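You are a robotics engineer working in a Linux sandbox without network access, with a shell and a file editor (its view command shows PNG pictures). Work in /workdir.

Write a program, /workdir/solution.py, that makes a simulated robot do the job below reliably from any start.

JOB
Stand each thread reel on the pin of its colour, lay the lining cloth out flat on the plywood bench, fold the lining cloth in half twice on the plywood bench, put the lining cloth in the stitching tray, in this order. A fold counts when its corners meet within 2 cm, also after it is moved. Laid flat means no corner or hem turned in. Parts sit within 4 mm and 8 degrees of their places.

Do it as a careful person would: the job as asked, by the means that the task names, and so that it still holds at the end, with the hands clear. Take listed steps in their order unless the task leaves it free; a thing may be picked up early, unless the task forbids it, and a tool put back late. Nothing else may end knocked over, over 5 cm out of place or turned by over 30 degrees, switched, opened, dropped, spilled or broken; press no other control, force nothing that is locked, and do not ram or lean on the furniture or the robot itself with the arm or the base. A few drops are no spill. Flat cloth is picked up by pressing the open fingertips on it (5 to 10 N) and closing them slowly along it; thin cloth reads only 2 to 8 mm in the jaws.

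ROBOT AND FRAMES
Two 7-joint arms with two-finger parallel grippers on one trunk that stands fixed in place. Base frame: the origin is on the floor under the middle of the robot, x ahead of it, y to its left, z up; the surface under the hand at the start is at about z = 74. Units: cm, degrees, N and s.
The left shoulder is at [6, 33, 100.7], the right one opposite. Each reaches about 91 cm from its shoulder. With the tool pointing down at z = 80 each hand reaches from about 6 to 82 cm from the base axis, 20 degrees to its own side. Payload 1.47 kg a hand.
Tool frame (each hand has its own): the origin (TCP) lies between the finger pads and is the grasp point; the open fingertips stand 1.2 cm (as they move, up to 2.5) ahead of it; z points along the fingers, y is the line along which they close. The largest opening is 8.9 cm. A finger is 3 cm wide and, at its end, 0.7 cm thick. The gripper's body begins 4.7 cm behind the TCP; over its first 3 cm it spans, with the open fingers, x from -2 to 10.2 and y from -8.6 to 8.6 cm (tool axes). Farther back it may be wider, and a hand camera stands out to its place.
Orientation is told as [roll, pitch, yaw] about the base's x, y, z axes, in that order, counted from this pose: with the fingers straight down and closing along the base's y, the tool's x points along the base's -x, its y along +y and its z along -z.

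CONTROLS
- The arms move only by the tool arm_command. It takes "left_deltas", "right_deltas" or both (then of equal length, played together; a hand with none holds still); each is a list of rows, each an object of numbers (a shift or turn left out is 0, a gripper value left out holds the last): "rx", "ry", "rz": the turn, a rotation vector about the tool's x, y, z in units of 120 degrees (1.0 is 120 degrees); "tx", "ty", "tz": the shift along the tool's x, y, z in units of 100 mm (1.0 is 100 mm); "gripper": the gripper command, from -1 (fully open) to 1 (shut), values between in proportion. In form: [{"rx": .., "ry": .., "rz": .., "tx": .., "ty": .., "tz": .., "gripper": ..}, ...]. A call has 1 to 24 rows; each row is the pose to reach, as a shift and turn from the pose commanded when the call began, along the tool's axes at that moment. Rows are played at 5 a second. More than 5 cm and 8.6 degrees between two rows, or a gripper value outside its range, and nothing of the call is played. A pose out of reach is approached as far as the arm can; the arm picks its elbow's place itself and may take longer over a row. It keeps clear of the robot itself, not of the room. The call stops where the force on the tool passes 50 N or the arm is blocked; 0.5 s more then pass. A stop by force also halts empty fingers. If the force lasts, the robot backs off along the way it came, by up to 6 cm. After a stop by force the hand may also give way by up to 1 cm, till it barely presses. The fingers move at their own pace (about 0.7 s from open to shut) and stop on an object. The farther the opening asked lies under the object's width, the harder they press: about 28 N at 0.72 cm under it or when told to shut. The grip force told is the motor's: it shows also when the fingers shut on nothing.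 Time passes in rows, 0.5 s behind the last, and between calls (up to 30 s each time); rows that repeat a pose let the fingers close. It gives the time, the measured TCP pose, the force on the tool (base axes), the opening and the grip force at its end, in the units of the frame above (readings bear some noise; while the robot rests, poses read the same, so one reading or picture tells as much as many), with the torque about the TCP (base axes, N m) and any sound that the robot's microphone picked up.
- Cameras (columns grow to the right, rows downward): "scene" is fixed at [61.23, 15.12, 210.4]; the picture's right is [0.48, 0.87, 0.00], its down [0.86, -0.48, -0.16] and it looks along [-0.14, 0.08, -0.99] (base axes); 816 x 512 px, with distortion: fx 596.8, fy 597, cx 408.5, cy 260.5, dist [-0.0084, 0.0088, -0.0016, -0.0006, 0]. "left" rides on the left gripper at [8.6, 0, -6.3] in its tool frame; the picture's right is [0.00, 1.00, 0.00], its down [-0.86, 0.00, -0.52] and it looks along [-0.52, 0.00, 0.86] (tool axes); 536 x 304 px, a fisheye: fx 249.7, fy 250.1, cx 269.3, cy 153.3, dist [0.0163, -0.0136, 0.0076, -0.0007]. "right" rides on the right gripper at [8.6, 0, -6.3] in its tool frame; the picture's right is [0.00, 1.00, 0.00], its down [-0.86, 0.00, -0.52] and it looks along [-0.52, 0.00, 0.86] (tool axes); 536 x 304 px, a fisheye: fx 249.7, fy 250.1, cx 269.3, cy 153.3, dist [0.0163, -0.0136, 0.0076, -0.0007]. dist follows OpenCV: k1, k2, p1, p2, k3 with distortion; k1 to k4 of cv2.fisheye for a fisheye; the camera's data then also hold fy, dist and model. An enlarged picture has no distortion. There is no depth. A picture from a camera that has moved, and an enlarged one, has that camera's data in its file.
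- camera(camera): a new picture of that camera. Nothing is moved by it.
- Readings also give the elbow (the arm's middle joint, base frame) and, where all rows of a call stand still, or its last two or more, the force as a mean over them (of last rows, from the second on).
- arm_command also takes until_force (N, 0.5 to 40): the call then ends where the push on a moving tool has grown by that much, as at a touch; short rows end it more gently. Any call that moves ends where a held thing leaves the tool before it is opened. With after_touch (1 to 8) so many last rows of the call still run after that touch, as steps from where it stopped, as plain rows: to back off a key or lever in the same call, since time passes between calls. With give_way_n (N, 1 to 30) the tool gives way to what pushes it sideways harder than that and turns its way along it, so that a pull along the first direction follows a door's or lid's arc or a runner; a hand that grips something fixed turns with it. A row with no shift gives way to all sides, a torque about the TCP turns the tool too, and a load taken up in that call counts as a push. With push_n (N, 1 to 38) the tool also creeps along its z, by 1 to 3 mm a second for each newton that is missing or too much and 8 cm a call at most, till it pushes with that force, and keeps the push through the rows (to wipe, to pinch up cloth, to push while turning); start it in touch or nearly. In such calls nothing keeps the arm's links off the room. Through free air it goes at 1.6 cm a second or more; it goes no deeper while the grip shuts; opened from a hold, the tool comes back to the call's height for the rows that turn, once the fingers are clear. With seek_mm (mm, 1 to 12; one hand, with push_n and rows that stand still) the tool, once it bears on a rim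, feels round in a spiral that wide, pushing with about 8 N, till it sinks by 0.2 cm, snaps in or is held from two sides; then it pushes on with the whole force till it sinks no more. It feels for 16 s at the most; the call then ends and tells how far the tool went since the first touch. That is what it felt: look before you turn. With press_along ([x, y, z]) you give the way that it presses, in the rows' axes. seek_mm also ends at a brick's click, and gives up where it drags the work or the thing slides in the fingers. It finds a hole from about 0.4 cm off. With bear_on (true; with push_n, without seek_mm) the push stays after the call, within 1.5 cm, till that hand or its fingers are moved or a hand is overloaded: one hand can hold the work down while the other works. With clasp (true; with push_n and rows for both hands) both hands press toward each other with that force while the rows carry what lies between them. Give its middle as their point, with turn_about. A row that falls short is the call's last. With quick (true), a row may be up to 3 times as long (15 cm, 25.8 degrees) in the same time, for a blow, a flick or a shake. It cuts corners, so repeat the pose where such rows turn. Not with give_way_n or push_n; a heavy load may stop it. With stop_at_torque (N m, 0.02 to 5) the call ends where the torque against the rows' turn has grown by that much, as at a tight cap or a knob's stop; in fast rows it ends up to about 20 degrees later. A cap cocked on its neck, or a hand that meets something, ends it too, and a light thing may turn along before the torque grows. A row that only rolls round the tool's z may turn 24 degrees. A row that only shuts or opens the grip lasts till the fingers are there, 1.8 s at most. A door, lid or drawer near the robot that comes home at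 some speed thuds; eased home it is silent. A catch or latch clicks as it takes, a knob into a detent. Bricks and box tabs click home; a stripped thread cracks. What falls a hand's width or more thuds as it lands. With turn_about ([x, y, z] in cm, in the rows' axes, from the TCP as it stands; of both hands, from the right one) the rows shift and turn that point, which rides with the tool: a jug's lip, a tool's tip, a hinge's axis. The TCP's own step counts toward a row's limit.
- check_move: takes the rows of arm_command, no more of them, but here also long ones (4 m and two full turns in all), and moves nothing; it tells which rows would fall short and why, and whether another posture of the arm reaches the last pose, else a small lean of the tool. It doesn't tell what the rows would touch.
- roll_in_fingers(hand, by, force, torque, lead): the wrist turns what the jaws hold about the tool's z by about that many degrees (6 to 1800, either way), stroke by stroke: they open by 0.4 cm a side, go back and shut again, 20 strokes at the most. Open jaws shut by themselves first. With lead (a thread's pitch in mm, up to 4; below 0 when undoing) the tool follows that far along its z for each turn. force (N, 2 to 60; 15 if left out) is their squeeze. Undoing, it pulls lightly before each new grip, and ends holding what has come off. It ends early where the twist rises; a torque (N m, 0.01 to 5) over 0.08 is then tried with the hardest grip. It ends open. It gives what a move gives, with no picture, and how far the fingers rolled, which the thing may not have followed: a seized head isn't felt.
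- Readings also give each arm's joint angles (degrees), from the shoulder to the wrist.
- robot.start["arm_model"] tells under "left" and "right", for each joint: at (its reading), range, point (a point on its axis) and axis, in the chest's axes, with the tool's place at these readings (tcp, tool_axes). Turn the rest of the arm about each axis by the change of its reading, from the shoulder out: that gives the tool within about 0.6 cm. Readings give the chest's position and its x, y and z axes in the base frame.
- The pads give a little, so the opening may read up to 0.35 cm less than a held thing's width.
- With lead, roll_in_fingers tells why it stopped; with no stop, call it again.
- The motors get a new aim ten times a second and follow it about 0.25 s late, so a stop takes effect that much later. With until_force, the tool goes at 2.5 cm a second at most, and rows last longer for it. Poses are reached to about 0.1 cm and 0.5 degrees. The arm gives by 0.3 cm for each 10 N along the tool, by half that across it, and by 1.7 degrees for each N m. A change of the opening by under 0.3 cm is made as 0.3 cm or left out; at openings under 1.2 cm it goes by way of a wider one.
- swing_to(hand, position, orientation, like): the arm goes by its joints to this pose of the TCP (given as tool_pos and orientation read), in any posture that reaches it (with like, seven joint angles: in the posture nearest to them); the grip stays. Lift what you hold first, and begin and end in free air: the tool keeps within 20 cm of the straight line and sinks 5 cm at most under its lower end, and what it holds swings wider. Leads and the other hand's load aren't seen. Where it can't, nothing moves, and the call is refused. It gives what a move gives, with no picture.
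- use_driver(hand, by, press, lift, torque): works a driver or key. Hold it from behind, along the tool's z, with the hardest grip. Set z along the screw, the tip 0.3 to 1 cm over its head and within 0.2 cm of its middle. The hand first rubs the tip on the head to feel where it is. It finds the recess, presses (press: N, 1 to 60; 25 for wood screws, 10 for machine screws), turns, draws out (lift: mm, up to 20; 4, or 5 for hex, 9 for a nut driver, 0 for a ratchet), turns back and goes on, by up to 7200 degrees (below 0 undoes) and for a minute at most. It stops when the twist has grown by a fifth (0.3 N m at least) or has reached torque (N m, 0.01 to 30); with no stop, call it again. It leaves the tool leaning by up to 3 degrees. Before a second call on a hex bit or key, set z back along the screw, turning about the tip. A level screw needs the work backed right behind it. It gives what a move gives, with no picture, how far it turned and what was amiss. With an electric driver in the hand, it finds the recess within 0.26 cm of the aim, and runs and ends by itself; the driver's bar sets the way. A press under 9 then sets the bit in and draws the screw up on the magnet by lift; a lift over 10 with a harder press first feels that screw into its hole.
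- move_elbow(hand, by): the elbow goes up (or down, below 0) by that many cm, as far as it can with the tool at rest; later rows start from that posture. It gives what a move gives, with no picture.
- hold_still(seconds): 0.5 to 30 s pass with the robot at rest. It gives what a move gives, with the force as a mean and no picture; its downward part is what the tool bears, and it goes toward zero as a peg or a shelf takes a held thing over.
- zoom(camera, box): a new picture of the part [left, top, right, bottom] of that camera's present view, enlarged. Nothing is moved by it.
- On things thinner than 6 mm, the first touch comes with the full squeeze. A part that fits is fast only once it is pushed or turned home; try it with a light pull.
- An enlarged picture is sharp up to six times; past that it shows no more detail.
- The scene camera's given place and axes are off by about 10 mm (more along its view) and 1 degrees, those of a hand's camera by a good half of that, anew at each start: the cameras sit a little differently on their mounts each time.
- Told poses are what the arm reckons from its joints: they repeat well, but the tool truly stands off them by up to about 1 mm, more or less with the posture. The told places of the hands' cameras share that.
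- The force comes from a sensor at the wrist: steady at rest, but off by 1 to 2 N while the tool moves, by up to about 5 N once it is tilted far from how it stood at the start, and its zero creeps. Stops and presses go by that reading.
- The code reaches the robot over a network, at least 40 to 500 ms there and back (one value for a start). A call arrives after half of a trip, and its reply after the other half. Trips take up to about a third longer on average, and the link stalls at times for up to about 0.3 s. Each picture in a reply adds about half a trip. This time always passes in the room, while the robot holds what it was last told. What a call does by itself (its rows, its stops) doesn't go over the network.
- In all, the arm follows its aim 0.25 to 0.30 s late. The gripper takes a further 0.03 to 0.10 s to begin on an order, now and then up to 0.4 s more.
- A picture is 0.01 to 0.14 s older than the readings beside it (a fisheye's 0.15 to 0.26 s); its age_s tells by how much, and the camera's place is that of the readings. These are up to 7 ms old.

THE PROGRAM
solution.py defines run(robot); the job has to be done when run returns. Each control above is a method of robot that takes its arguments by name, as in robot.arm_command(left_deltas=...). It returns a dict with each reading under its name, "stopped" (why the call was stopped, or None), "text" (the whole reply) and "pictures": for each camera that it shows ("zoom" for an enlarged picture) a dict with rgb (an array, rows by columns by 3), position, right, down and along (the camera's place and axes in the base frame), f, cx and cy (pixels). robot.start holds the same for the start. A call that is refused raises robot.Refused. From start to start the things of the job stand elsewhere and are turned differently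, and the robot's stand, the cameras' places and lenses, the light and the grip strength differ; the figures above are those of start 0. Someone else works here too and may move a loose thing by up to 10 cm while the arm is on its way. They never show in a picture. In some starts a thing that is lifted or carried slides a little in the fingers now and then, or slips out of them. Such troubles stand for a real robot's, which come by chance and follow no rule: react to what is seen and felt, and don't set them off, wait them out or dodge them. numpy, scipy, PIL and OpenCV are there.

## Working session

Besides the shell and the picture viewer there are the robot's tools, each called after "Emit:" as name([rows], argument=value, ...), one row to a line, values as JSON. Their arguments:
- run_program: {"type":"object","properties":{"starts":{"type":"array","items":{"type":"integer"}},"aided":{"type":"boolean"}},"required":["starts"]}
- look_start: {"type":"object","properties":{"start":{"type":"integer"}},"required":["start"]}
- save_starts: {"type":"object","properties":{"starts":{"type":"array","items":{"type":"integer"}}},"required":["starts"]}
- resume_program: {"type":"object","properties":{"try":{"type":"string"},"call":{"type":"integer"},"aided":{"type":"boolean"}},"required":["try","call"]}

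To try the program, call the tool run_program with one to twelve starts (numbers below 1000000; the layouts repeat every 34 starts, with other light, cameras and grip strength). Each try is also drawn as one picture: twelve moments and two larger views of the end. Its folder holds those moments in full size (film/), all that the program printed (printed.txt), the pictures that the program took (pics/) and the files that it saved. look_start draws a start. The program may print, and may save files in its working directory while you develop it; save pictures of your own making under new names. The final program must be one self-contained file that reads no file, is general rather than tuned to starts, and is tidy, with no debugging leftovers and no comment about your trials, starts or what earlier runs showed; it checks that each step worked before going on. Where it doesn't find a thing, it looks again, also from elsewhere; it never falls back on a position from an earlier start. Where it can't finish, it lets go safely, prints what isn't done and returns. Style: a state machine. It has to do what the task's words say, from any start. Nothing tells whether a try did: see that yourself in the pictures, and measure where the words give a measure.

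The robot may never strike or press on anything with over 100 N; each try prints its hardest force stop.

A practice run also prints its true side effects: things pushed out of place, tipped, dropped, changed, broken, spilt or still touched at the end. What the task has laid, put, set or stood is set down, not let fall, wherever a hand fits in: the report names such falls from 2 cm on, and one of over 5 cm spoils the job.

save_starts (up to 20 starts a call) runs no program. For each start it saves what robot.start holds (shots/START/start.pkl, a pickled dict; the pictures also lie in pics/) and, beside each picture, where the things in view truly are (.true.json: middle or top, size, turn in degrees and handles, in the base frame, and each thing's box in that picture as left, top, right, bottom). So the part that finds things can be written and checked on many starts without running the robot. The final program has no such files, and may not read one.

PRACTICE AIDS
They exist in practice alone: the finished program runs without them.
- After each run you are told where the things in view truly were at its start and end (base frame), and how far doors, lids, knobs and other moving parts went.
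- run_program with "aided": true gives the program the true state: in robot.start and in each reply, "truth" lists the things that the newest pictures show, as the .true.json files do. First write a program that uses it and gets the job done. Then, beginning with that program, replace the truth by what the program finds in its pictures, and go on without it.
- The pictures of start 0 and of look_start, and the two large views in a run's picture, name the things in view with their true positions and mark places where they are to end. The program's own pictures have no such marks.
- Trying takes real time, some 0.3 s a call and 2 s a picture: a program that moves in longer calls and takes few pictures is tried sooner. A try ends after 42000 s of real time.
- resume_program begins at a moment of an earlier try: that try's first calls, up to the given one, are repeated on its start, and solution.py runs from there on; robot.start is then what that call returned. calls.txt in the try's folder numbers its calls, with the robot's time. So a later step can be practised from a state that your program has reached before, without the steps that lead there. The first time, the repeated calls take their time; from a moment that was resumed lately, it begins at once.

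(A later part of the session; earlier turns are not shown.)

View /workdir/tmp/a.png

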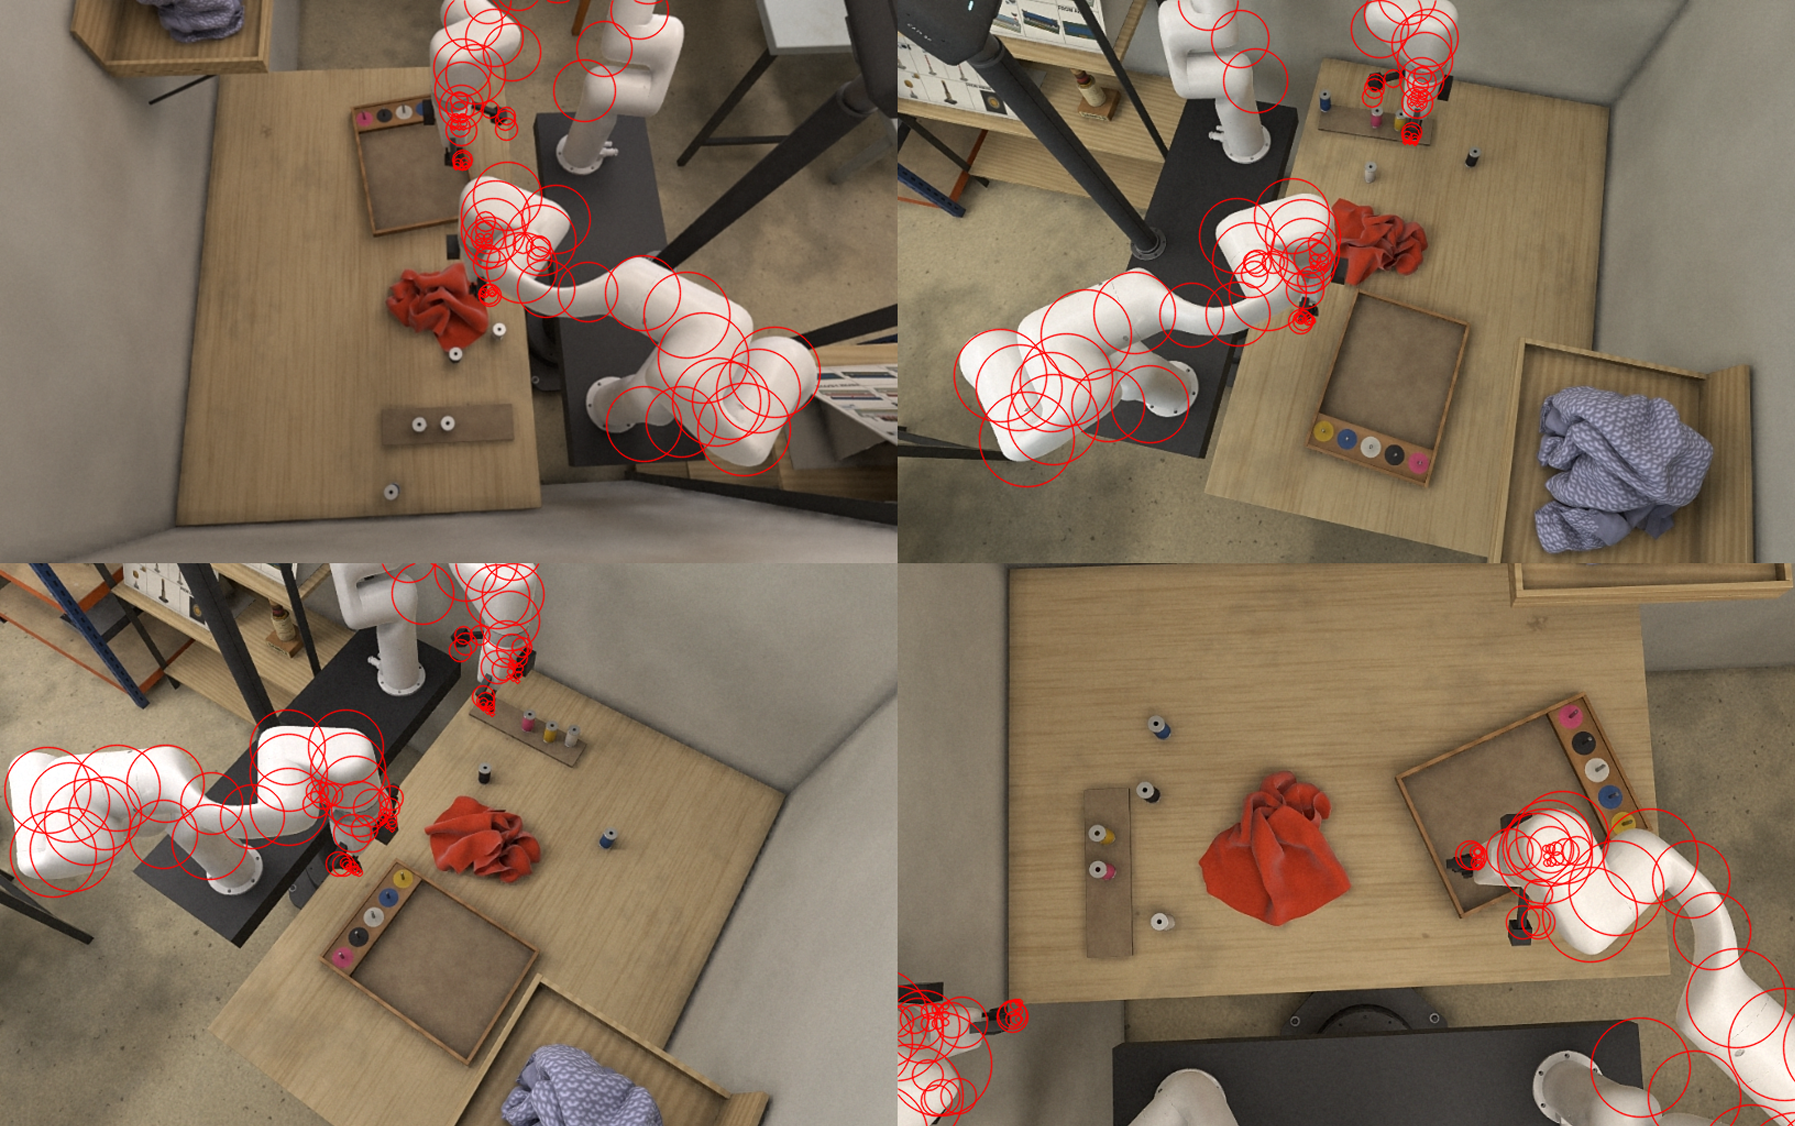

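```bash
cd /workdir && ls -la . src exp dev runs && cat src/a_head.py src/b_motion.py
```

```text
.:
total 60
drwxr-xr-x 11 agent agent  4096 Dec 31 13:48 .
drwxr-xr-x 22 root  root   4096 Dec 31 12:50 ..
drwxr-xr-x  2 agent agent  4096 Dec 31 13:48 __pycache__
drwxr-xr-x  2 agent agent  4096 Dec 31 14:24 dev
drwxr-xr-x  2 agent agent  4096 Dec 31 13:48 exp
drwxr-xr-x  2 agent agent  4096 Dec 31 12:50 pics
drwxr-xr-x 24 agent agent  4096 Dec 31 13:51 runs
drwxr-xr-x 42 agent agent  4096 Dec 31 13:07 shots
-rw-r--r--  1 agent agent 14829 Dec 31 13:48 solution.py
drwxr-xr-x  2 agent agent  4096 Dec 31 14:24 src
drwxr-xr-x  3 agent agent  4096 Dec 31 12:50 start0
drwxr-xr-x  2 agent agent  4096 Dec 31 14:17 tmp

dev:
total 40
drwxr-xr-x  2 agent agent 4096 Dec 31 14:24 .
drwxr-xr-x 11 agent agent 4096 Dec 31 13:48 ..
-rw-r--r--  1 agent agent 1416 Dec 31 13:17 common.py
-rw-r--r--  1 agent agent 2026 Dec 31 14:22 ikfit.py
-rw-r--r--  1 agent agent  942 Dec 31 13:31 mont.py
-rw-r--r--  1 agent agent  575 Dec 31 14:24 ov.py
-rw-r--r--  1 agent agent  764 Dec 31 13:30 rack.py
-rw-r--r--  1 agent agent 1158 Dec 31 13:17 room.py
-rw-r--r--  1 agent agent 1103 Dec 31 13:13 tab.py
-rw-r--r--  1 agent agent  253 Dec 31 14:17 zs.py

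exp:
total 28
drwxr-xr-x  2 agent agent 4096 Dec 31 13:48 .
drwxr-xr-x 11 agent agent 4096 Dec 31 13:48 ..
-rw-r--r--  1 agent agent 1979 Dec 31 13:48 dbg.py
-rw-r--r--  1 agent agent 1794 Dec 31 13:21 e1.py
-rw-r--r--  1 agent agent 1887 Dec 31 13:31 e2.py
-rw-r--r--  1 agent agent 6170 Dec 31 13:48 e3.py

runs:
total 96
drwxr-xr-x 24 agent agent 4096 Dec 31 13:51 .
drwxr-xr-x 11 agent agent 4096 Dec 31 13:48 ..
drwxr-xr-x  4 agent agent 4096 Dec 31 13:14 003_start1
drwxr-xr-x  4 agent agent 4096 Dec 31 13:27 004_start18
drwxr-xr-x  4 agent agent 4096 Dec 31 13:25 004_start19
drwxr-xr-x  4 agent agent 4096 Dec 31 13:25 004_start32
drwxr-xr-x  4 agent agent 4096 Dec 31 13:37 005_start14
drwxr-xr-x  4 agent agent 4096 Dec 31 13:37 005_start18
drwxr-xr-x  4 agent agent 4096 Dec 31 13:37 005_start19
drwxr-xr-x  4 agent agent 4096 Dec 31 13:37 005_start21
drwxr-xr-x  4 agent agent 4096 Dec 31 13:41 005_start32
drwxr-xr-x  4 agent agent 4096 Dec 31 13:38 005_start5
drwxr-xr-x  4 agent agent 4096 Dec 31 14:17 006_start124
drwxr-xr-x  4 agent agent 4096 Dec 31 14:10 006_start127
drwxr-xr-x  4 agent agent 4096 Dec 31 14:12 006_start158
drwxr-xr-x  4 agent agent 4096 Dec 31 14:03 006_start161
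drwxr-xr-x  4 agent agent 4096 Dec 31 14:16 006_start192
drwxr-xr-x  4 agent agent 4096 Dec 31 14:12 006_start195
drwxr-xr-x  4 agent agent 4096 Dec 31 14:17 006_start25
drwxr-xr-x  4 agent agent 4096 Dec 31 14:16 006_start43
drwxr-xr-x  4 agent agent 4096 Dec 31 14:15 006_start59
drwxr-xr-x  4 agent agent 4096 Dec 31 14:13 006_start77
drwxr-xr-x  4 agent agent 4096 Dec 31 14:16 006_start9
drwxr-xr-x  4 agent agent 4096 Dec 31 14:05 006_start93

src:
total 28
drwxr-xr-x  2 agent agent 4096 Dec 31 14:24 .
drwxr-xr-x 11 agent agent 4096 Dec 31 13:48 ..
-rw-r--r--  1 agent agent 1057 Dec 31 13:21 a_head.py
-rw-r--r--  1 agent agent 7192 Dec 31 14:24 b_arm.py
-rw-r--r--  1 agent agent 5623 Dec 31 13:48 b_motion.py
import itertools
import math
from dataclasses import dataclass, replace

import cv2
import numpy as np
from scipy import ndimage
from scipy.optimize import least_squares
from scipy.spatial.transform import Rotation

HANDS = ("left", "right")
SIDE = {"left": 1.0, "right": -1.0}
OTHER = {"left": "right", "right": "left"}
UP = np.array([0.0, 0.0, 1.0])
MAX_OPENING = 8.9


def unit(v):
    v = np.asarray(v, float)
    return v / np.maximum(np.linalg.norm(v, axis=-1, keepdims=True), 1e-9)


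def length(v):
    return np.linalg.norm(np.asarray(v, float), axis=-1)


def wrap(angle):
    return (angle + 180.0) % 360.0 - 180.0


def bearing(v):
    return math.degrees(math.atan2(v[1], v[0]))


def way(angle):
    return np.array([math.cos(math.radians(angle)), math.sin(math.radians(angle))])


def across(v):
    return np.array([-v[1], v[0]])


def at(xy, z):
    """Points of the plan, put at a height."""
    xy = np.asarray(xy, float)[..., :2]
    return np.concatenate([xy, np.broadcast_to(np.asarray(z, float)[..., None], xy.shape[:-1] + (1,))], -1)


# ---------------------------------------------------------------- motion

@dataclass(frozen=True)
class Pose:
    """A tool pose. heading: the bearing of the camera's side with the fingers down.
    lean: the way in which the fingers are then tipped, as long as the angle in degrees."""
    pos: np.ndarray
    heading: float
    lean: tuple = (0.0, 0.0)

    @property
    def axes(self):
        c, s = way(self.heading)
        upright = np.array([[c, s, 0.0], [s, -c, 0.0], [0.0, 0.0, -1.0]])
        tip = Rotation.from_rotvec([self.lean[1], -self.lean[0], 0.0], degrees=True)
        return tip.as_matrix() @ upright

    @staticmethod
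    def tilted(pos, heading, tilt=0.0):
        return Pose(np.asarray(pos, float), heading, tuple(tilt * way(heading)))

    @staticmethod
    def from_axes(pos, axes):
        lean = unit(axes[:2, 2]) * math.degrees(math.acos(np.clip(-axes[2, 2], -1, 1)))
        tip = Rotation.from_rotvec([lean[1], -lean[0], 0.0], degrees=True)
        return Pose(np.asarray(pos, float), bearing(tip.inv().apply(axes[:, 0])), tuple(lean))

    def to(self, pos):
        return replace(self, pos=np.asarray(pos, float))

    def shifted(self, by):
        by = np.asarray(by, float)
        return self.to(self.pos + (by if len(by) == 3 else at(by, 0.0)))

    def raised(self, by):
        return self.shifted(by * UP)

    def at_height(self, z):
        return self.to(at(self.pos, z))

    def backed(self, by):
        return self.shifted(-by * self.axes[:, 2])

    def blend(self, other, t):
        lean = np.array(self.lean) * (1 - t) + np.array(other.lean) * t
        return Pose(self.pos * (1 - t) + other.pos * t,
                    self.heading * (1 - t) + other.heading * t, tuple(lean))


class Body:
    """The two arms: their readings, and moves between poses in the base frame."""

    def __init__(self, robot):
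        self.robot = robot
        self.readings = dict(robot.start)
        chest = np.array(robot.start["chest position"])
        self.shoulder = {h: chest + [6.0, 33.0 * SIDE[h], 0.0] for h in HANDS}
        self.asked_opening = {h: (self.opening(h) if self.opening(h) > 1 else 0.0) for h in HANDS}

    def call(self, control, **arguments):
        reply = getattr(self.robot, control)(**arguments)
        self.readings.update(reply)
        return reply

    def opening(self, hand):
        return self.readings[hand + "_width"]

    def force(self, hand):
        return np.array(self.readings[hand + "_ft_force"])

    def joints(self, hand):
        return np.array(self.readings[hand + "_joint angles"])

    def outward(self, hand, pos):
        return bearing(np.asarray(pos)[:2] - self.shoulder[hand][:2])

    def pose(self, hand):
        """The measured pose; its heading is unwound as the wrist joint is."""
        turn = Rotation.from_euler("xyz", self.readings[hand + "_orientation"], degrees=True)
        pose = Pose.from_axes(self.readings[hand + "_tool_pos"], turn.as_matrix() @ np.diag([-1.0, 1.0, -1.0]))
        near = self.outward(hand, pose.pos) + SIDE[hand] * self.joints(hand)[6]
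        return replace(pose, heading=near + wrap(pose.heading - near))

    def unwound(self, hand, pose):
        near = self.outward(hand, pose.pos)
        return replace(pose, heading=near + wrap(pose.heading - near))

    def play(self, tracks, **options):
        """Plays lists of (pose, opening), a list for each hand. Returns the last reply."""
        count = len(next(iter(tracks.values())))
        for first in range(0, count, 24):
            rows = {h + "_deltas": self.rows(h, t[first - 1][0] if first else self.pose(h), t[first:first + 24])
                    for h, t in tracks.items()}
            reply = self.call("arm_command", **rows, **options)
            if reply["stopped"]:
                break
        return reply

    def rows(self, hand, now, track):
        back = now.axes.T
        rows = []
        for pose, opening in track:
            shift = back @ (pose.pos - now.pos) / 10.0
            turn = Rotation.from_matrix(back @ pose.axes).as_rotvec(degrees=True) / 120.0
            row = dict(zip(("tx", "ty", "tz", "rx", "ry", "rz"), map(float, (*shift, *turn))))
            if opening is not None:
                row["gripper"] = float(np.clip(1.0 - 2.0 * opening / MAX_OPENING, -1.0, 1.0))
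                self.asked_opening[hand] = opening
            rows.append(row)
        return rows

    def move(self, *legs, speed=22.0, **options):
        """Goes through legs. A leg maps hands to poses and may hold "speed" (cm/s),
        "open" (hands to openings) and "wait" (seconds at its end)."""
        hands = [h for h in HANDS if any(h in leg or h in leg.get("open", {}) for leg in legs)]
        last = {h: self.pose(h) for h in hands}
        tracks = {h: [] for h in hands}
        for leg in legs:
            goal = {h: self.unwound(h, leg[h]) if h in leg else last[h] for h in hands}
            step = leg.get("speed", speed) / 5.0
            turn_step = 22.0 if options.get("quick") else 8.0
            count = max(max(length(goal[h].pos - last[h].pos) / step,
                            (abs(goal[h].heading - last[h].heading)
                             + length(np.subtract(goal[h].lean, last[h].lean))) / turn_step) for h in hands)
            count = max(1, math.ceil(count))
            shares = [k / count for k in range(1, count + 1)] + [1.0] * round(5 * leg.get("wait", 0))
            for h in hands:
                tracks[h] += [(last[h].blend(goal[h], t), leg.get("open", {}).get(h)) for t in shares]
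            last = goal
        return self.play(tracks, **options)
```

```bash
cd /workdir && cat src/b_arm.py exp/dbg.py exp/e3.py
```

```text
# ---------------------------------------------------------------- arm model

# The stretched right arm, seen from its shoulder; the left one is its mirror image.
JOINT_POINTS = np.array([[0, 0, 0], [0, 0, 0], [0, 0, 29.3], [5.25, 0, 29.3],
                         [-2.5, 0, 63.55], [-2.5, 0, 63.55], [-10.1, 0, 73.25]])
TCP_POINT = np.array([-10.1, 0, 88.25])
JOINT_LOW = np.array([-168, -110, -168, 22, -168, -88, -168])
JOINT_HIGH = np.array([168, 112, 168, 174, 168, 170, 168])
# Balls that cover the links: link, middle, radius.
ARM_BALLS = np.array([
    [1, 0, -7, 0, 7], [1, 0, -5, 9, 6], [1, 0, 0, 17, 6], [2, 2, 1, 24, 6], [2, 5.25, 2, 29.3, 6],
    [3, 5.25, -7, 29.3, 6], [3, 1, -7, 34, 5.5], [3, -2.5, -4, 38, 5.5], [3, -2.5, 0, 42, 5.5],
    [4, -2.5, 0, 48, 5], [4, -2.5, -3.5, 54, 4], [4, -2.5, -6, 59, 4], [4, -2.5, -5, 63.55, 5],
    [5, -2.5, 0, 63.55, 5], [5, -2.5, 4, 63.55, 5], [5, -10.1, 3, 63.55, 5], [5, -10.1, 0, 64.5, 5],
    [5, -10.1, 0, 70, 5]])
# Balls that cover the gripper and its camera, in the tool's frame.
HAND_BALLS = np.array([
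    [0, 0, -13, 4.2], [0, 2.6, -9.5, 3], [0, -2.6, -9.5, 3], [0, 0, -6.7, 2.2],
    [5.5, 0, -12, 1.8], [8.8, 0, -10, 1.8], [9.0, 1.0, -7.0, 2.2], [9.0, -1.0, -7.0, 2.2]])
# The same for a finger: x, out from its pad, back from its tip, radius.
FINGER_BALLS = np.array([
    [1.05, 0.35, 0.5, 0.55], [-1.05, 0.35, 0.5, 0.55], [0, 0.35, 0.5, 0.55],
    [0.9, 0.6, 1.9, 0.75], [-0.9, 0.6, 1.9, 0.75], [0.7, 0.9, 3.4, 1.0], [-0.7, 0.9, 3.4, 1.0],
    [0, 1.7, 5.2, 1.8], [0, 2.5, 7.2, 2.0]])


def tip_ahead(opening):
    """How far the fingertips stand ahead of the TCP; they swing on links of 5.5 cm."""
    return np.sqrt(5.5 ** 2 - (np.asarray(opening) / 2 - 0.9) ** 2) - 3.0


class Arm:
    """Kinematics of one arm, for many postures (rows of joint angles) at once."""

    def __init__(self, hand, chest):
        self.side = SIDE[hand]
        self.shoulder = np.asarray(chest) + [6.0, 33.0 * self.side, 0.0]

    def outward(self, pos):
        return bearing(np.asarray(pos)[:2] - self.shoulder[:2])

    def links(self, joints):
        """Each link's turn and the place of its joint."""
        count = len(joints)
        turn = np.broadcast_to(np.eye(3), (count, 3, 3))
        place = np.broadcast_to(self.shoulder, (count, 3))
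        turns, places = [], []
        for k in range(7):
            place = place + turn @ (JOINT_POINTS[k] - JOINT_POINTS[max(k - 1, 0)])
            angle = np.radians(joints[:, k]) * (1.0 if k % 2 else -self.side)
            a, b, fixed = (2, 0, 1) if k % 2 else (0, 1, 2)
            step = np.zeros((count, 3, 3))
            step[:, fixed, fixed] = 1.0
            step[:, a, a] = step[:, b, b] = np.cos(angle)
            step[:, b, a] = np.sin(angle)
            step[:, a, b] = -step[:, b, a]
            turn = turn @ step
            turns.append(turn)
            places.append(place)
        return np.stack(turns, 1), np.stack(places, 1)

    @staticmethod
    def tool(turns, places):
        return places[:, 6] + turns[:, 6] @ (TCP_POINT - JOINT_POINTS[6]), turns[:, 6] * [-1.0, -1.0, 1.0]

    def step_toward(self, joints, pos, axes, swivel=None):
        """One least-motion step toward tool poses. With swivel (degrees, outward positive)
        the elbow is steered too. Returns the new joints and the miss before the step, in cm."""
        turns, places = self.links(joints)
        tcp, tool_axes = self.tool(turns, places)
        spin = np.where((np.arange(7) % 2 == 1)[:, None], turns[..., 1], -self.side * turns[..., 2])
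        jacobian = np.concatenate([np.cross(spin, tcp[:, None] - places) / 50.0, spin], 2)
        twist = 0.5 * np.cross(tool_axes, axes, axis=1).sum(2)
        error = np.concatenate([(pos - tcp) / 50.0, twist], 1)
        miss = 50.0 * length(error)
        if swivel is not None:
            tips = np.cross(spin, spin[:, 3:4])[..., 2:] * (np.arange(7) < 3)[:, None]
            wanted = -self.side * np.sin(np.radians(swivel))
            jacobian = np.concatenate([jacobian, 0.3 * tips], 2)
            error = np.column_stack([error, 0.3 * (wanted - spin[:, 3, 2])])
        damping = 1e-4 + 0.05 * np.square(error).sum(1)
        normal = jacobian.transpose(0, 2, 1) @ jacobian + damping[:, None, None] * np.eye(error.shape[1])
        return joints + np.degrees(jacobian @ np.linalg.solve(normal, error[..., None]))[..., 0], miss

    def solve(self, poses, swivel=0.0):
        """Elbow-up postures for poses, and which of them are reached within the joints' ranges."""
        pos = np.array([p.pos for p in poses])
        axes = np.array([p.axes for p in poses])
        back = pos - 24.7 * axes[..., 2] - self.shoulder
        out = unit(back[:, :2])
        tilt = np.arctan2((axes[:, :2, 2] * out).sum(1), -axes[:, 2, 2])
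        radius, height = length(back[:, :2]) - 7.6 * np.cos(tilt), back[:, 2] - 7.6 * np.sin(tilt)
        span = np.clip(np.hypot(radius, height), 12.0, 63.5)
        upper, fore = 29.77, 35.12
        shoulder = np.degrees(np.arctan2(radius, height)
                              - np.arccos((upper ** 2 + span ** 2 - fore ** 2) / (2 * upper * span))) - 10.2
        elbow = 202.9 - np.degrees(np.arccos((upper ** 2 + fore ** 2 - span ** 2) / (2 * upper * fore)))
        facing = np.degrees(np.arctan2(out[:, 1], out[:, 0]))
        roll = wrap(np.array([p.heading for p in poses]) - facing)
        zero = np.zeros(len(poses))
        joints = np.column_stack([-self.side * facing, shoulder, zero, elbow, zero,
                                  180 - np.degrees(tilt) - shoulder - elbow, self.side * roll])
        for _ in range(14):
            joints, miss = self.step_toward(joints, pos, axes, swivel)
        return joints, (miss < 0.1) & self.in_range(joints)

    def follow(self, joints, poses):
        """The postures by which the arm follows poses from several first postures, and its misses."""
        postures, misses = [], []
        for pose in poses:
            for _ in range(4):
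                joints, miss = self.step_toward(joints, pose.pos, pose.axes[None])
            postures.append(joints)
            misses.append(miss)
        return np.stack(postures, 1), np.stack(misses, 1)

    @staticmethod
    def in_range(joints):
        return ((joints > JOINT_LOW) & (joints < JOINT_HIGH)).all(-1)

    def balls(self, joints, opening):
        """Middles and radii of the balls that cover arm, hand and fingers, in that order."""
        turns, places = self.links(joints)
        link = ARM_BALLS[:, 0].astype(int)
        offsets = ARM_BALLS[:, 1:4] * [1.0, -self.side, 1.0] - JOINT_POINTS[link]
        middles = places[:, link] + (turns[:, link] @ offsets[..., None])[..., 0]
        hand, radii = hand_balls(*self.tool(turns, places), opening)
        return np.concatenate([middles, hand], 1), np.concatenate([ARM_BALLS[:, 4], radii])


def hand_balls(pos, axes, opening):
    x, out, back, radius = FINGER_BALLS.T
    fingers = [np.column_stack([x, s * (opening / 2 + out), tip_ahead(opening) - back, radius]) for s in (1, -1)]
    balls = np.vstack([HAND_BALLS, *fingers])
    return pos[:, None] + balls[:, :3] @ axes.transpose(0, 2, 1), balls[:, 3]

import time as _time, json as _json
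_t0=_time.time()
_log=open('log.txt','w')
def log(*a): print(*a,file=_log,flush=True)
def rep(b,tag=''):
    r=b.readings
    s=f"[{r['time_s']:.1f}s real {_time.time()-_t0:.0f}] {tag} stop={(r['stopped'] or '')[:70]}"
    for h in HANDS:
        p=b.pose(h); s+=f" | {h[0]} {p.pos.round(2).tolist()} h{p.heading:.0f} l{np.round(p.lean).tolist()} w{b.opening(h)} F{b.force(h).tolist()} E{np.round(r[h+'_elbow']).tolist()}"
    log(s)
    ex=[l for l in r['text'].split('\n') if not l.startswith(('left_','right_','chest','time_s','left joints','right joints','taken','stopped'))]
    if ex: log('    ',ex)
    c=cloth_truth(b)
    if c: log('     cloth',c['own_corners'],c['lies_open'],c['top_z'])
def cloth_truth(b):
    c=[t for t in b.readings.get('truth',[]) if t['name']=='lining cloth']
    return c[0] if c else None
_jl=open('joints.jsonl','w')
_call=Body.call
def _logged(self,control,**a):
    r=_call(self,control,**a)
    if 'time_s' in r: _jl.write(_json.dumps({'control':control,'args':a,**{k:v for k,v in r.items() if k not in('pictures','text')}})+'\n'); _jl.flush()
    return r
Body.call=_logged
def autolean(b,hand,pos,heading,lim=61.5):
    pos=np.asarray(pos,float); d=pos-b.shoulder[hand]; r=length(d[:2])
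    for t in range(0,100,2):
        c,s=way(t)
        if math.hypot(r-24.7*s-7.6*c,d[2]+24.7*c-7.6*s)<lim: break
    return Pose(pos,heading,tuple(t*unit(d[:2])))
def tip_ahead(o): return math.sqrt(5.5**2-(o/2-0.9)**2)-3.0
def zoom_scene(b,cam,pts):
    c=(np.array(pts,float)-cam['position'])@np.array([cam['right'],cam['down'],cam['along']]).T
    uv=c[:,:2]/c[:,2:]*cam['f']+[cam['cx'],cam['cy']]
    lo=np.maximum(uv.min(0),0);hi=np.minimum(uv.max(0),[816,512])
    return b.call('zoom',camera='scene',box=[int(v) for v in (*lo,*hi)])
def look_cloth(b,cam):
    c=cloth_truth(b); P=np.array(c['corners']+c['own_corners'])
    return zoom_scene(b,cam,[p+[i*6,j*6,0] for p in P for i in(-1,1) for j in(-1,1)])
import os
VAR=[(3,-1,3,True),(4.5,-1,4.5,True),(3,-1,1,False),(4.5,.7,4.5,False),(3,-1,3,False),(2,-1,2,False)]
def pinch(b,specs,push):
    # specs: hand -> (edge point, inward dir, heading, inner, outer, end)
    G={};op={}
    for h,(e,d,hd,i,o,end) in specs.items():
        op[h]=i-o; G[h]=autolean(b,h,at(e+d*(i+o)/2,77),hd,63.5)
    b.move({**{h:G[h].at_height(86) for h in G},'open':op},{h:G[h].at_height(75+tip_ahead(op[h])) for h in G},dict({h:G[h].at_height(74+tip_ahead(op[h])) for h in G},speed=3)); rep(b,'down')
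    n=10; tr={}
    for h,(e,d,hd,i,o,end) in specs.items():
        tr[h]=[]
        for t in list(np.linspace(0,1,n+1))+[1]:
            w=op[h]*(1-t); z=b.pose(h).pos[2] if push else 73.95+tip_ahead(w)
            tr[h].append((b.unwound(h,G[h].to(at(e+d*((i+o)/2*(1-t)+end*t),z))),w))
    b.play(tr,**({'push_n':7} if push else {})); rep(b,'pinch')
    b.move({h:b.pose(h).raised(2) for h in G},speed=10); rep(b,'lift')
    for h in G: b.robot.zoom(camera=h,box=[170,104,370,304])
    ok={h:b.opening(h)>0.05 for h in G}; log('RESULT',{h:specs[h][3:] for h in G},push,{h:b.opening(h) for h in G})
    return ok
def corners(b): return np.array(cloth_truth(b)['own_corners'])[:,:2]
def head(b,h,p,d,pref):
    return min((bearing(d)+90,bearing(d)-90),key=lambda a:abs(wrap(a-pref)))
def take_edge(b,ks,V):
    todo=list(HANDS); got={}
    for extra in (0,1.5,3):
        oc=corners(b); cen=np.array(cloth_truth(b)['centre'][:2]); sp={}
        for h in todo:
            c=oc[ks[h]]; u=unit(oc[ks[OTHER[h]]]-c); d=across(u); d*=np.sign(d@(cen-c))
            sp[h]=(c+2*u,d,head(b,h,c,d,-90*SIDE[h]),V[0]+extra,V[1],V[2]+extra); got[h]=V[0]+extra
        ok=pinch(b,sp,V[3]); todo=[h for h in todo if not ok[h]]
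        if not todo: break
    return got
def take_heap(b,ks):
    for h in HANDS:
        for ins in (2.5,4):
            oc=corners(b); cen=np.array(cloth_truth(b)['centre'][:2]); d=unit(cen-oc[ks[h]]); p=oc[ks[h]]+ins*d
            hd=b.outward(h,p)+np.clip(wrap(bearing(-d)-b.outward(h,p)),-150,150)
            if pinch(b,{h:(p,across(way(hd)),hd,3.5,-3.5,0)},False)[h]: break
        if h=='left': b.move({h:b.pose(h).shifted([0,7,3])})
def away(b): b.move({'left':Pose.tilted([42,28,98],-20),'right':Pose.tilted([40,-32,98],0)},quick=True,speed=40)
def run(robot):
    b=Body(robot); cam=robot.start['pictures']['scene']; log(os.getcwd())
    vi=int(abs(cam['position'][0])*100)%6
    import re
    m=re.search(r'start(\d+)',os.getcwd())
    if m: vi=int(m.group(1))//34%6
    V=VAR[vi]; log('VARIANT',vi,V)
    reel=min(t['centre'][1] for t in robot.start['truth'] if t['name']=='thread reel'); yc=reel-22
    tray=[t for t in robot.start['truth'] if t['name']=='stitching tray' and 'top' in t][0]
    x0=[t for t in robot.start['truth'] if t['name']=='plywood bench'][0]['top'][0]-39.5
    b.move({'left':Pose.tilted([45,25,100],60),'right':Pose.tilted([40,-20,100],0)},quick=True,speed=40)
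    for cyc in range(4):
        ks={'left':3,'right':2} if cyc%2==0 else {'left':0,'right':1}
        oc=corners(b)
        if length(oc[ks['left']]-oc[ks['right']])>33: take_edge(b,ks,V); hd=-90
        else: take_heap(b,ks); hd=90
        def both(x,z,w): return {'left':autolean(b,'left',[x,yc+w/2,z],hd),'right':autolean(b,'right',[x,yc-w/2,z],-hd)}
        w=min(max(length(b.pose('left').pos-b.pose('right').pos)-2,23),31)
        b.move(both(50,98,w),both(50,124,w)); rep(b,'up')
        b.move(both(50,124,38),speed=2.5,until_force=2); rep(b,'stretch')
        w=length(b.pose('left').pos-b.pose('right').pos)-.7
        xe=x0+4
        b.move(dict(both(xe+48,120,w),wait=.4),both(xe+5,79,w),dict(both(xe,76.9,w),speed=10)); rep(b,'laid')
        b.move(dict(both(xe-3,76.9,w),open={'left':7,'right':7},speed=5),both(xe-3,84,w),both(36,92,w)); away(b); rep(b,'free')
        look_cloth(b,cam); log('LAID',cloth_truth(b))
        if cloth_truth(b)['lies_open']>.95: break
    else: return
    oc=corners(b); far=np.argsort(-oc[:,0]); ks=dict(zip(HANDS,sorted(far[:2],key=lambda k:-oc[k,1]))); kn=dict(zip(HANDS,sorted(far[2:],key=lambda k:-oc[k,1])))
    got=take_edge(b,ks,V)
    def arc(hands,goal):
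        P={h:b.pose(h) for h in hands}; legs=[]
        for t,zz in((.15,.2),(.35,.36),(.55,.38),(.75,.24),(.9,.1)):
            legs.append({h:P[h].to(at(P[h].pos[:2]*(1-t)+goal(h)*t,77+zz*length(goal(h)-P[h].pos[:2]))) for h in hands})
        b.move(*legs,speed=14); rep(b,'arc')
        E={h:P[h].to(at(goal(h),77.2)) for h in hands}; d={h:unit(goal(h)-P[h].pos[:2]) for h in hands}
        b.move(E,speed=8); rep(b,'over')
        for h in hands: robot.camera(camera=h)
        b.move(dict({h:E[h].shifted(3.5*d[h]) for h in hands},open={h:7.5 for h in hands},speed=5),{h:E[h].shifted(3.5*d[h]).raised(8) for h in hands}); rep(b,'open')
        for h in hands: robot.camera(camera=h)
        away(b); look_cloth(b,cam)
    d=unit(oc[kn['left']]-oc[ks['left']])
    def goal(h):
        oc=corners(b); return oc[kn[h]]+2*unit(oc[kn[OTHER[h]]]-oc[kn[h]])-d*got[h]
    arc(HANDS,goal); oc=corners(b); log('FOLD1',[(oc[ks[h]]-oc[kn[h]]).round(1).tolist() for h in HANDS],cloth_truth(b))
    h='right'
    for extra in (.5,2):
        oc=corners(b); u=unit(oc[kn['left']]-oc[kn['right']]); n=across(-u)
        e=oc[kn['right']]+n*8.5; ins=V[0]+extra
        if pinch(b,{h:(e,u,bearing(n),ins,V[1]-.5,V[2]+extra)},V[3])[h]: break
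    arc([h],lambda h:corners(b)[kn['left']]+n*8.5-u*ins); oc=corners(b); log('FOLD2',(oc-oc[kn['left']]).round(1).tolist(),cloth_truth(b))
    e=oc[kn['left']]+n*8
    pinch(b,{h:(e,-u,bearing(n),V[0]+1.5,-2,V[2]+1.5)},V[3])
    P=b.pose(h); c=np.array(tray['top'][:2]); a=min((tray['yaw']+90*k for k in range(4)),key=lambda a:abs(wrap(a-135))); v=way(a)
    def T(s,z): return autolean(b,h,at(c+v*s,z),a-90,63)
    b.move({h:P.shifted(at(-u*8,13))},{h:P.shifted(at(-u*12,26))},{h:T(-10,104),'wait':.4},speed=14); rep(b,'hang'); robot.camera(camera='scene')
    b.move({h:T(-10,95)},{h:T(5,78)},speed=10); rep(b,'in')
    b.move({h:T(7,78),'open':{h:7},'speed':4},{h:T(7,90)}); away(b); look_cloth(b,cam)
    oc=corners(b); log('TRAY',(oc-oc[kn['left']]).round(1).tolist(),cloth_truth(b))
```

```bash
cd /workdir && cat dev/common.py dev/mont.py dev/zs.py dev/ov.py; cat shots/9/pics/*scene*.true.json | head -c 6000
```

```text
import json,pickle,numpy as np,cv2
def load(s):
    d=pickle.load(open(f'/workdir/shots/{s}/start.pkl','rb'))
    T=json.load(open(f'/workdir/shots/{s}/pics/000_scene.true.json'))['things']
    return d,T
def thing(T,n,key=None): return [t for t in T if t['name']==n and (key is None or key in t)]
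def proj(p,P):
    P=np.asarray(P,float); sh=P.shape[:-1]
    c=(P.reshape(-1,3)-np.array(p['position']))@np.array([p['right'],p['down'],p['along']]).T
    m=p.get('model')
    if m=='fisheye':
        r=np.hypot(c[:,0],c[:,1])+1e-9; th=np.arctan2(r,c[:,2]); k=p['dist']
        td=th*(1+k[0]*th**2+k[1]*th**4+k[2]*th**6+k[3]*th**8); x=c[:,0]/r*td;y=c[:,1]/r*td
    else:
        x=c[:,0]/c[:,2];y=c[:,1]/c[:,2]
        if m:
            k1,k2,p1,p2,k3=p['dist'];r2=x*x+y*y;g=1+k1*r2+k2*r2**2+k3*r2**3
            x,y=x*g+2*p1*x*y+p2*(r2+2*x*x),y*g+p1*(r2+2*y*y)+2*p2*x*y
    return np.stack([x*p['f']+p['cx'],y*p.get('fy',p['f'])+p['cy']],-1).reshape(*sh,2)
def ortho(p,x0,x1,y0,y1,z,res):
    X,Y=np.meshgrid(np.arange(x1,x0,-res),np.arange(y1,y0,-res),indexing='ij')
    uv=proj(p,np.stack([X,Y,np.full_like(X,z)],-1)).astype(np.float32)
    return cv2.remap(np.ascontiguousarray(p['rgb'][...,::-1]),uv[...,0],uv[...,1],cv2.INTER_LINEAR)
def loadpic(f):
    p=json.load(open(f[:-4]+'.json')); p['rgb']=cv2.imread(f)[...,::-1].copy()
    for k in('position','right','down','along'): p[k]=np.array(p[k])
    return p
import sys,cv2,numpy as np
def montage(ims,cols,scale=1.0):
    h=max(i.shape[0] for i in ims); w=max(i.shape[1] for i in ims)
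    rows=(len(ims)+cols-1)//cols
    M=np.zeros((rows*h,cols*w,3),np.uint8)
    for k,i in enumerate(ims):
        if i.ndim==2: i=cv2.cvtColor(i,cv2.COLOR_GRAY2BGR)
        M[k//cols*h:k//cols*h+i.shape[0],k%cols*w:k%cols*w+i.shape[1]]=i
    if scale!=1: M=cv2.resize(M,None,fx=scale,fy=scale,interpolation=cv2.INTER_AREA if scale<1 else cv2.INTER_CUBIC)
    return M
if __name__=='__main__':
    out,cols,scale=sys.argv[1],int(sys.argv[2]),float(sys.argv[3])
    import os
    if os.path.exists(out): os.remove(out)
    ims=[]
    for f in sys.argv[4:]:
        if not os.path.exists(f): print('missing',f); continue
        i=cv2.imread(f); cv2.putText(i,f.replace('runs/','').replace('pics/','').replace('start','s')[:-4],(5,18),0,0.55,(0,255,255),2); ims.append(i)
    cv2.imwrite(out,montage(ims,cols,scale))
import sys,glob,json
# list zoom pictures of the scene camera (s) or of hands (h)
for d in sys.argv[2:]:
    for f in sorted(glob.glob(d+'/pics/*_zoom.json')):
        if (json.load(open(f))['position'][2]>170)==(sys.argv[1]=='s'): print(f[:-5]+'.png')
from common import *
from mont import montage
exec(open('/workdir/src/a_head.py').read()+open('/workdir/src/b_arm.py').read())
ims=[]
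for s in (17,30,27,19):
    d,T=load(s);p=d['pictures']['scene'];im=p['rgb'][...,::-1].copy()
    for h in HANDS:
        a=Arm(h,d['chest position']);c,r=a.balls(np.array([d[h+'_joint angles']]),8.9)
        for cc,rr in zip(c[0],r):
            uv=proj(p,cc);cv2.circle(im,tuple(uv.astype(int)),int(rr*p['f']/((cc-p['position'])@p['along'])),(0,0,255),1,cv2.LINE_AA)
    ims.append(im)
cv2.imwrite('/workdir/tmp/a.png',montage(ims,2,1.1))
{"time_s": 0.0, "things": [{"name": "stitching tray", "centre": [55.5, -36.1, 76.7], "size": [28.0, 38.0, 5.5], "yaw": 106.0, "tilt": 0, "foot_top_z": [74.0, 79.5], "box": [103, 166, 292, 365]}, {"name": "thread reel", "centre": [40.3, 48.7, 76.8], "size": [3.0, 3.0, 5.6], "yaw": 136.0, "tilt": 0, "foot_top_z": [74.0, 79.6], "box": [616, 364, 642, 385]}, {"name": "thread reel", "centre": [60.4, 38.8, 76.8], "size": [3.0, 3.0, 5.6], "yaw": 157.0, "tilt": 0, "foot_top_z": [74.0, 79.6], "box": [528, 442, 550, 460]}, {"name": "thread reel", "centre": [43.8, 34.9, 77.7], "size": [3.0, 3.0, 5.6], "yaw": -94.0, "tilt": 0, "foot_top_z": [74.9, 80.5], "box": [544, 348, 566, 369]}, {"name": "thread reel", "centre": [50.0, 34.4, 77.7], "size": [3.0, 3.0, 5.6], "yaw": -94.0, "tilt": 0, "foot_top_z": [74.9, 80.5], "box": [529, 378, 551, 397]}, {"name": "thread reel", "centre": [37.8, 26.0, 76.8], "size": [3.0, 3.0, 5.6], "yaw": 85.0, "tilt": 0, "foot_top_z": [74.0, 79.6], "box": [513, 300, 533, 322]}, {"name": "lining cloth", "centre": [52.6, 5.1, 76.2], "corners": [[63.1, 10.6, 75.7], [41.2, 14.5, 74.1], [37.3, -1.2, 76.8], [60.9, -0.9, 74.6]], "top_z": 80.5, "own_corners": [[56.8, 11.5, 74.1], [63.7, 3.3, 74.8], [47.3, -6.2, 74.1], [41.2, 14.5, 74.1]], "lies_open": 0.27, "box": [343, 251, 461, 400]}, {"name": "plywood bench", "top": [64.5, -4.3, 74.0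], "size": [116.5, 79.0], "yaw": -90.0}, {"name": "stitching tray", "top": [58.9, -35.1, 74.5], "size": [26.0, 29.0], "yaw": 106.0}, {"name": "reel board", "centre": [43.8, 34.9, 74.4], "size": [8.0, 30.0, 0.9], "yaw": -94.0, "tilt": 0, "foot_top_z": [74.0, 74.9], "box": [496, 286, 604, 441]}]}
```

```bash
cd /workdir && python dev/mont.py tmp/a.png 2 1.0 shots/9/pics/000_scene.png shots/4/pics/000_scene.png shots/14/pics/000_scene.png shots/0/pics/000_scene.png; cat dev/tab.py; cd dev && python tab.py
```

```text
import json,pickle,numpy as np
for s in range(40):
    T=json.load(open(f'shots/{s}/pics/000_scene.true.json'))['things']
    d=pickle.load(open(f'shots/{s}/start.pkl','rb'))
    o=f'{s:2d} '
    for t in T:
        n=t['name']
        if n=='stitching tray' and 'centre' in t: o+=f"tray {t['centre'][:2]} {t['yaw']} "
        if n=='plywood bench': o+=f"bench {t['top']} {t['size']} {t['yaw']} "
        if n=='lining cloth': o+=f"cloth {t['centre'][:2]} {t['lies_open']} {t['top_z']} "
        if n=='reel board': o+=f"board {t['centre'][:2]} {t['yaw']} "
    o+=str(set(t['name'] for t in T)-{'stitching tray','plywood bench','lining cloth','reel board','thread reel'})
    print(o)
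    print('     reels',[(t['centre'],t['tilt']) if t['tilt'] else t['centre'] for t in T if t['name']=='thread reel'], set(tuple(t['size']) for t in T if 'size' in t and 'centre' in t)-{(28,38,5.5),(3,3,5.6),(8,30,.9)})
    print('     L',d['left_tool_pos'],d['left_orientation'],'R',d['right_tool_pos'],d['right_orientation'],'cam',d['pictures']['scene']['position'],d['pictures']['scene']['f'],d['chest position'])Traceback (most recent call last):
  File "/workdir/dev/tab.py", line 3, in <module>
    T=json.load(open(f'shots/{s}/pics/000_scene.true.json'))['things']
                ~~~~^^^^^^^^^^^^^^^^^^^^^^^^^^^^^^^^^^^^^^^
FileNotFoundError: [Errno 2] No such file or directory: 'shots/0/pics/000_scene.true.json'
```

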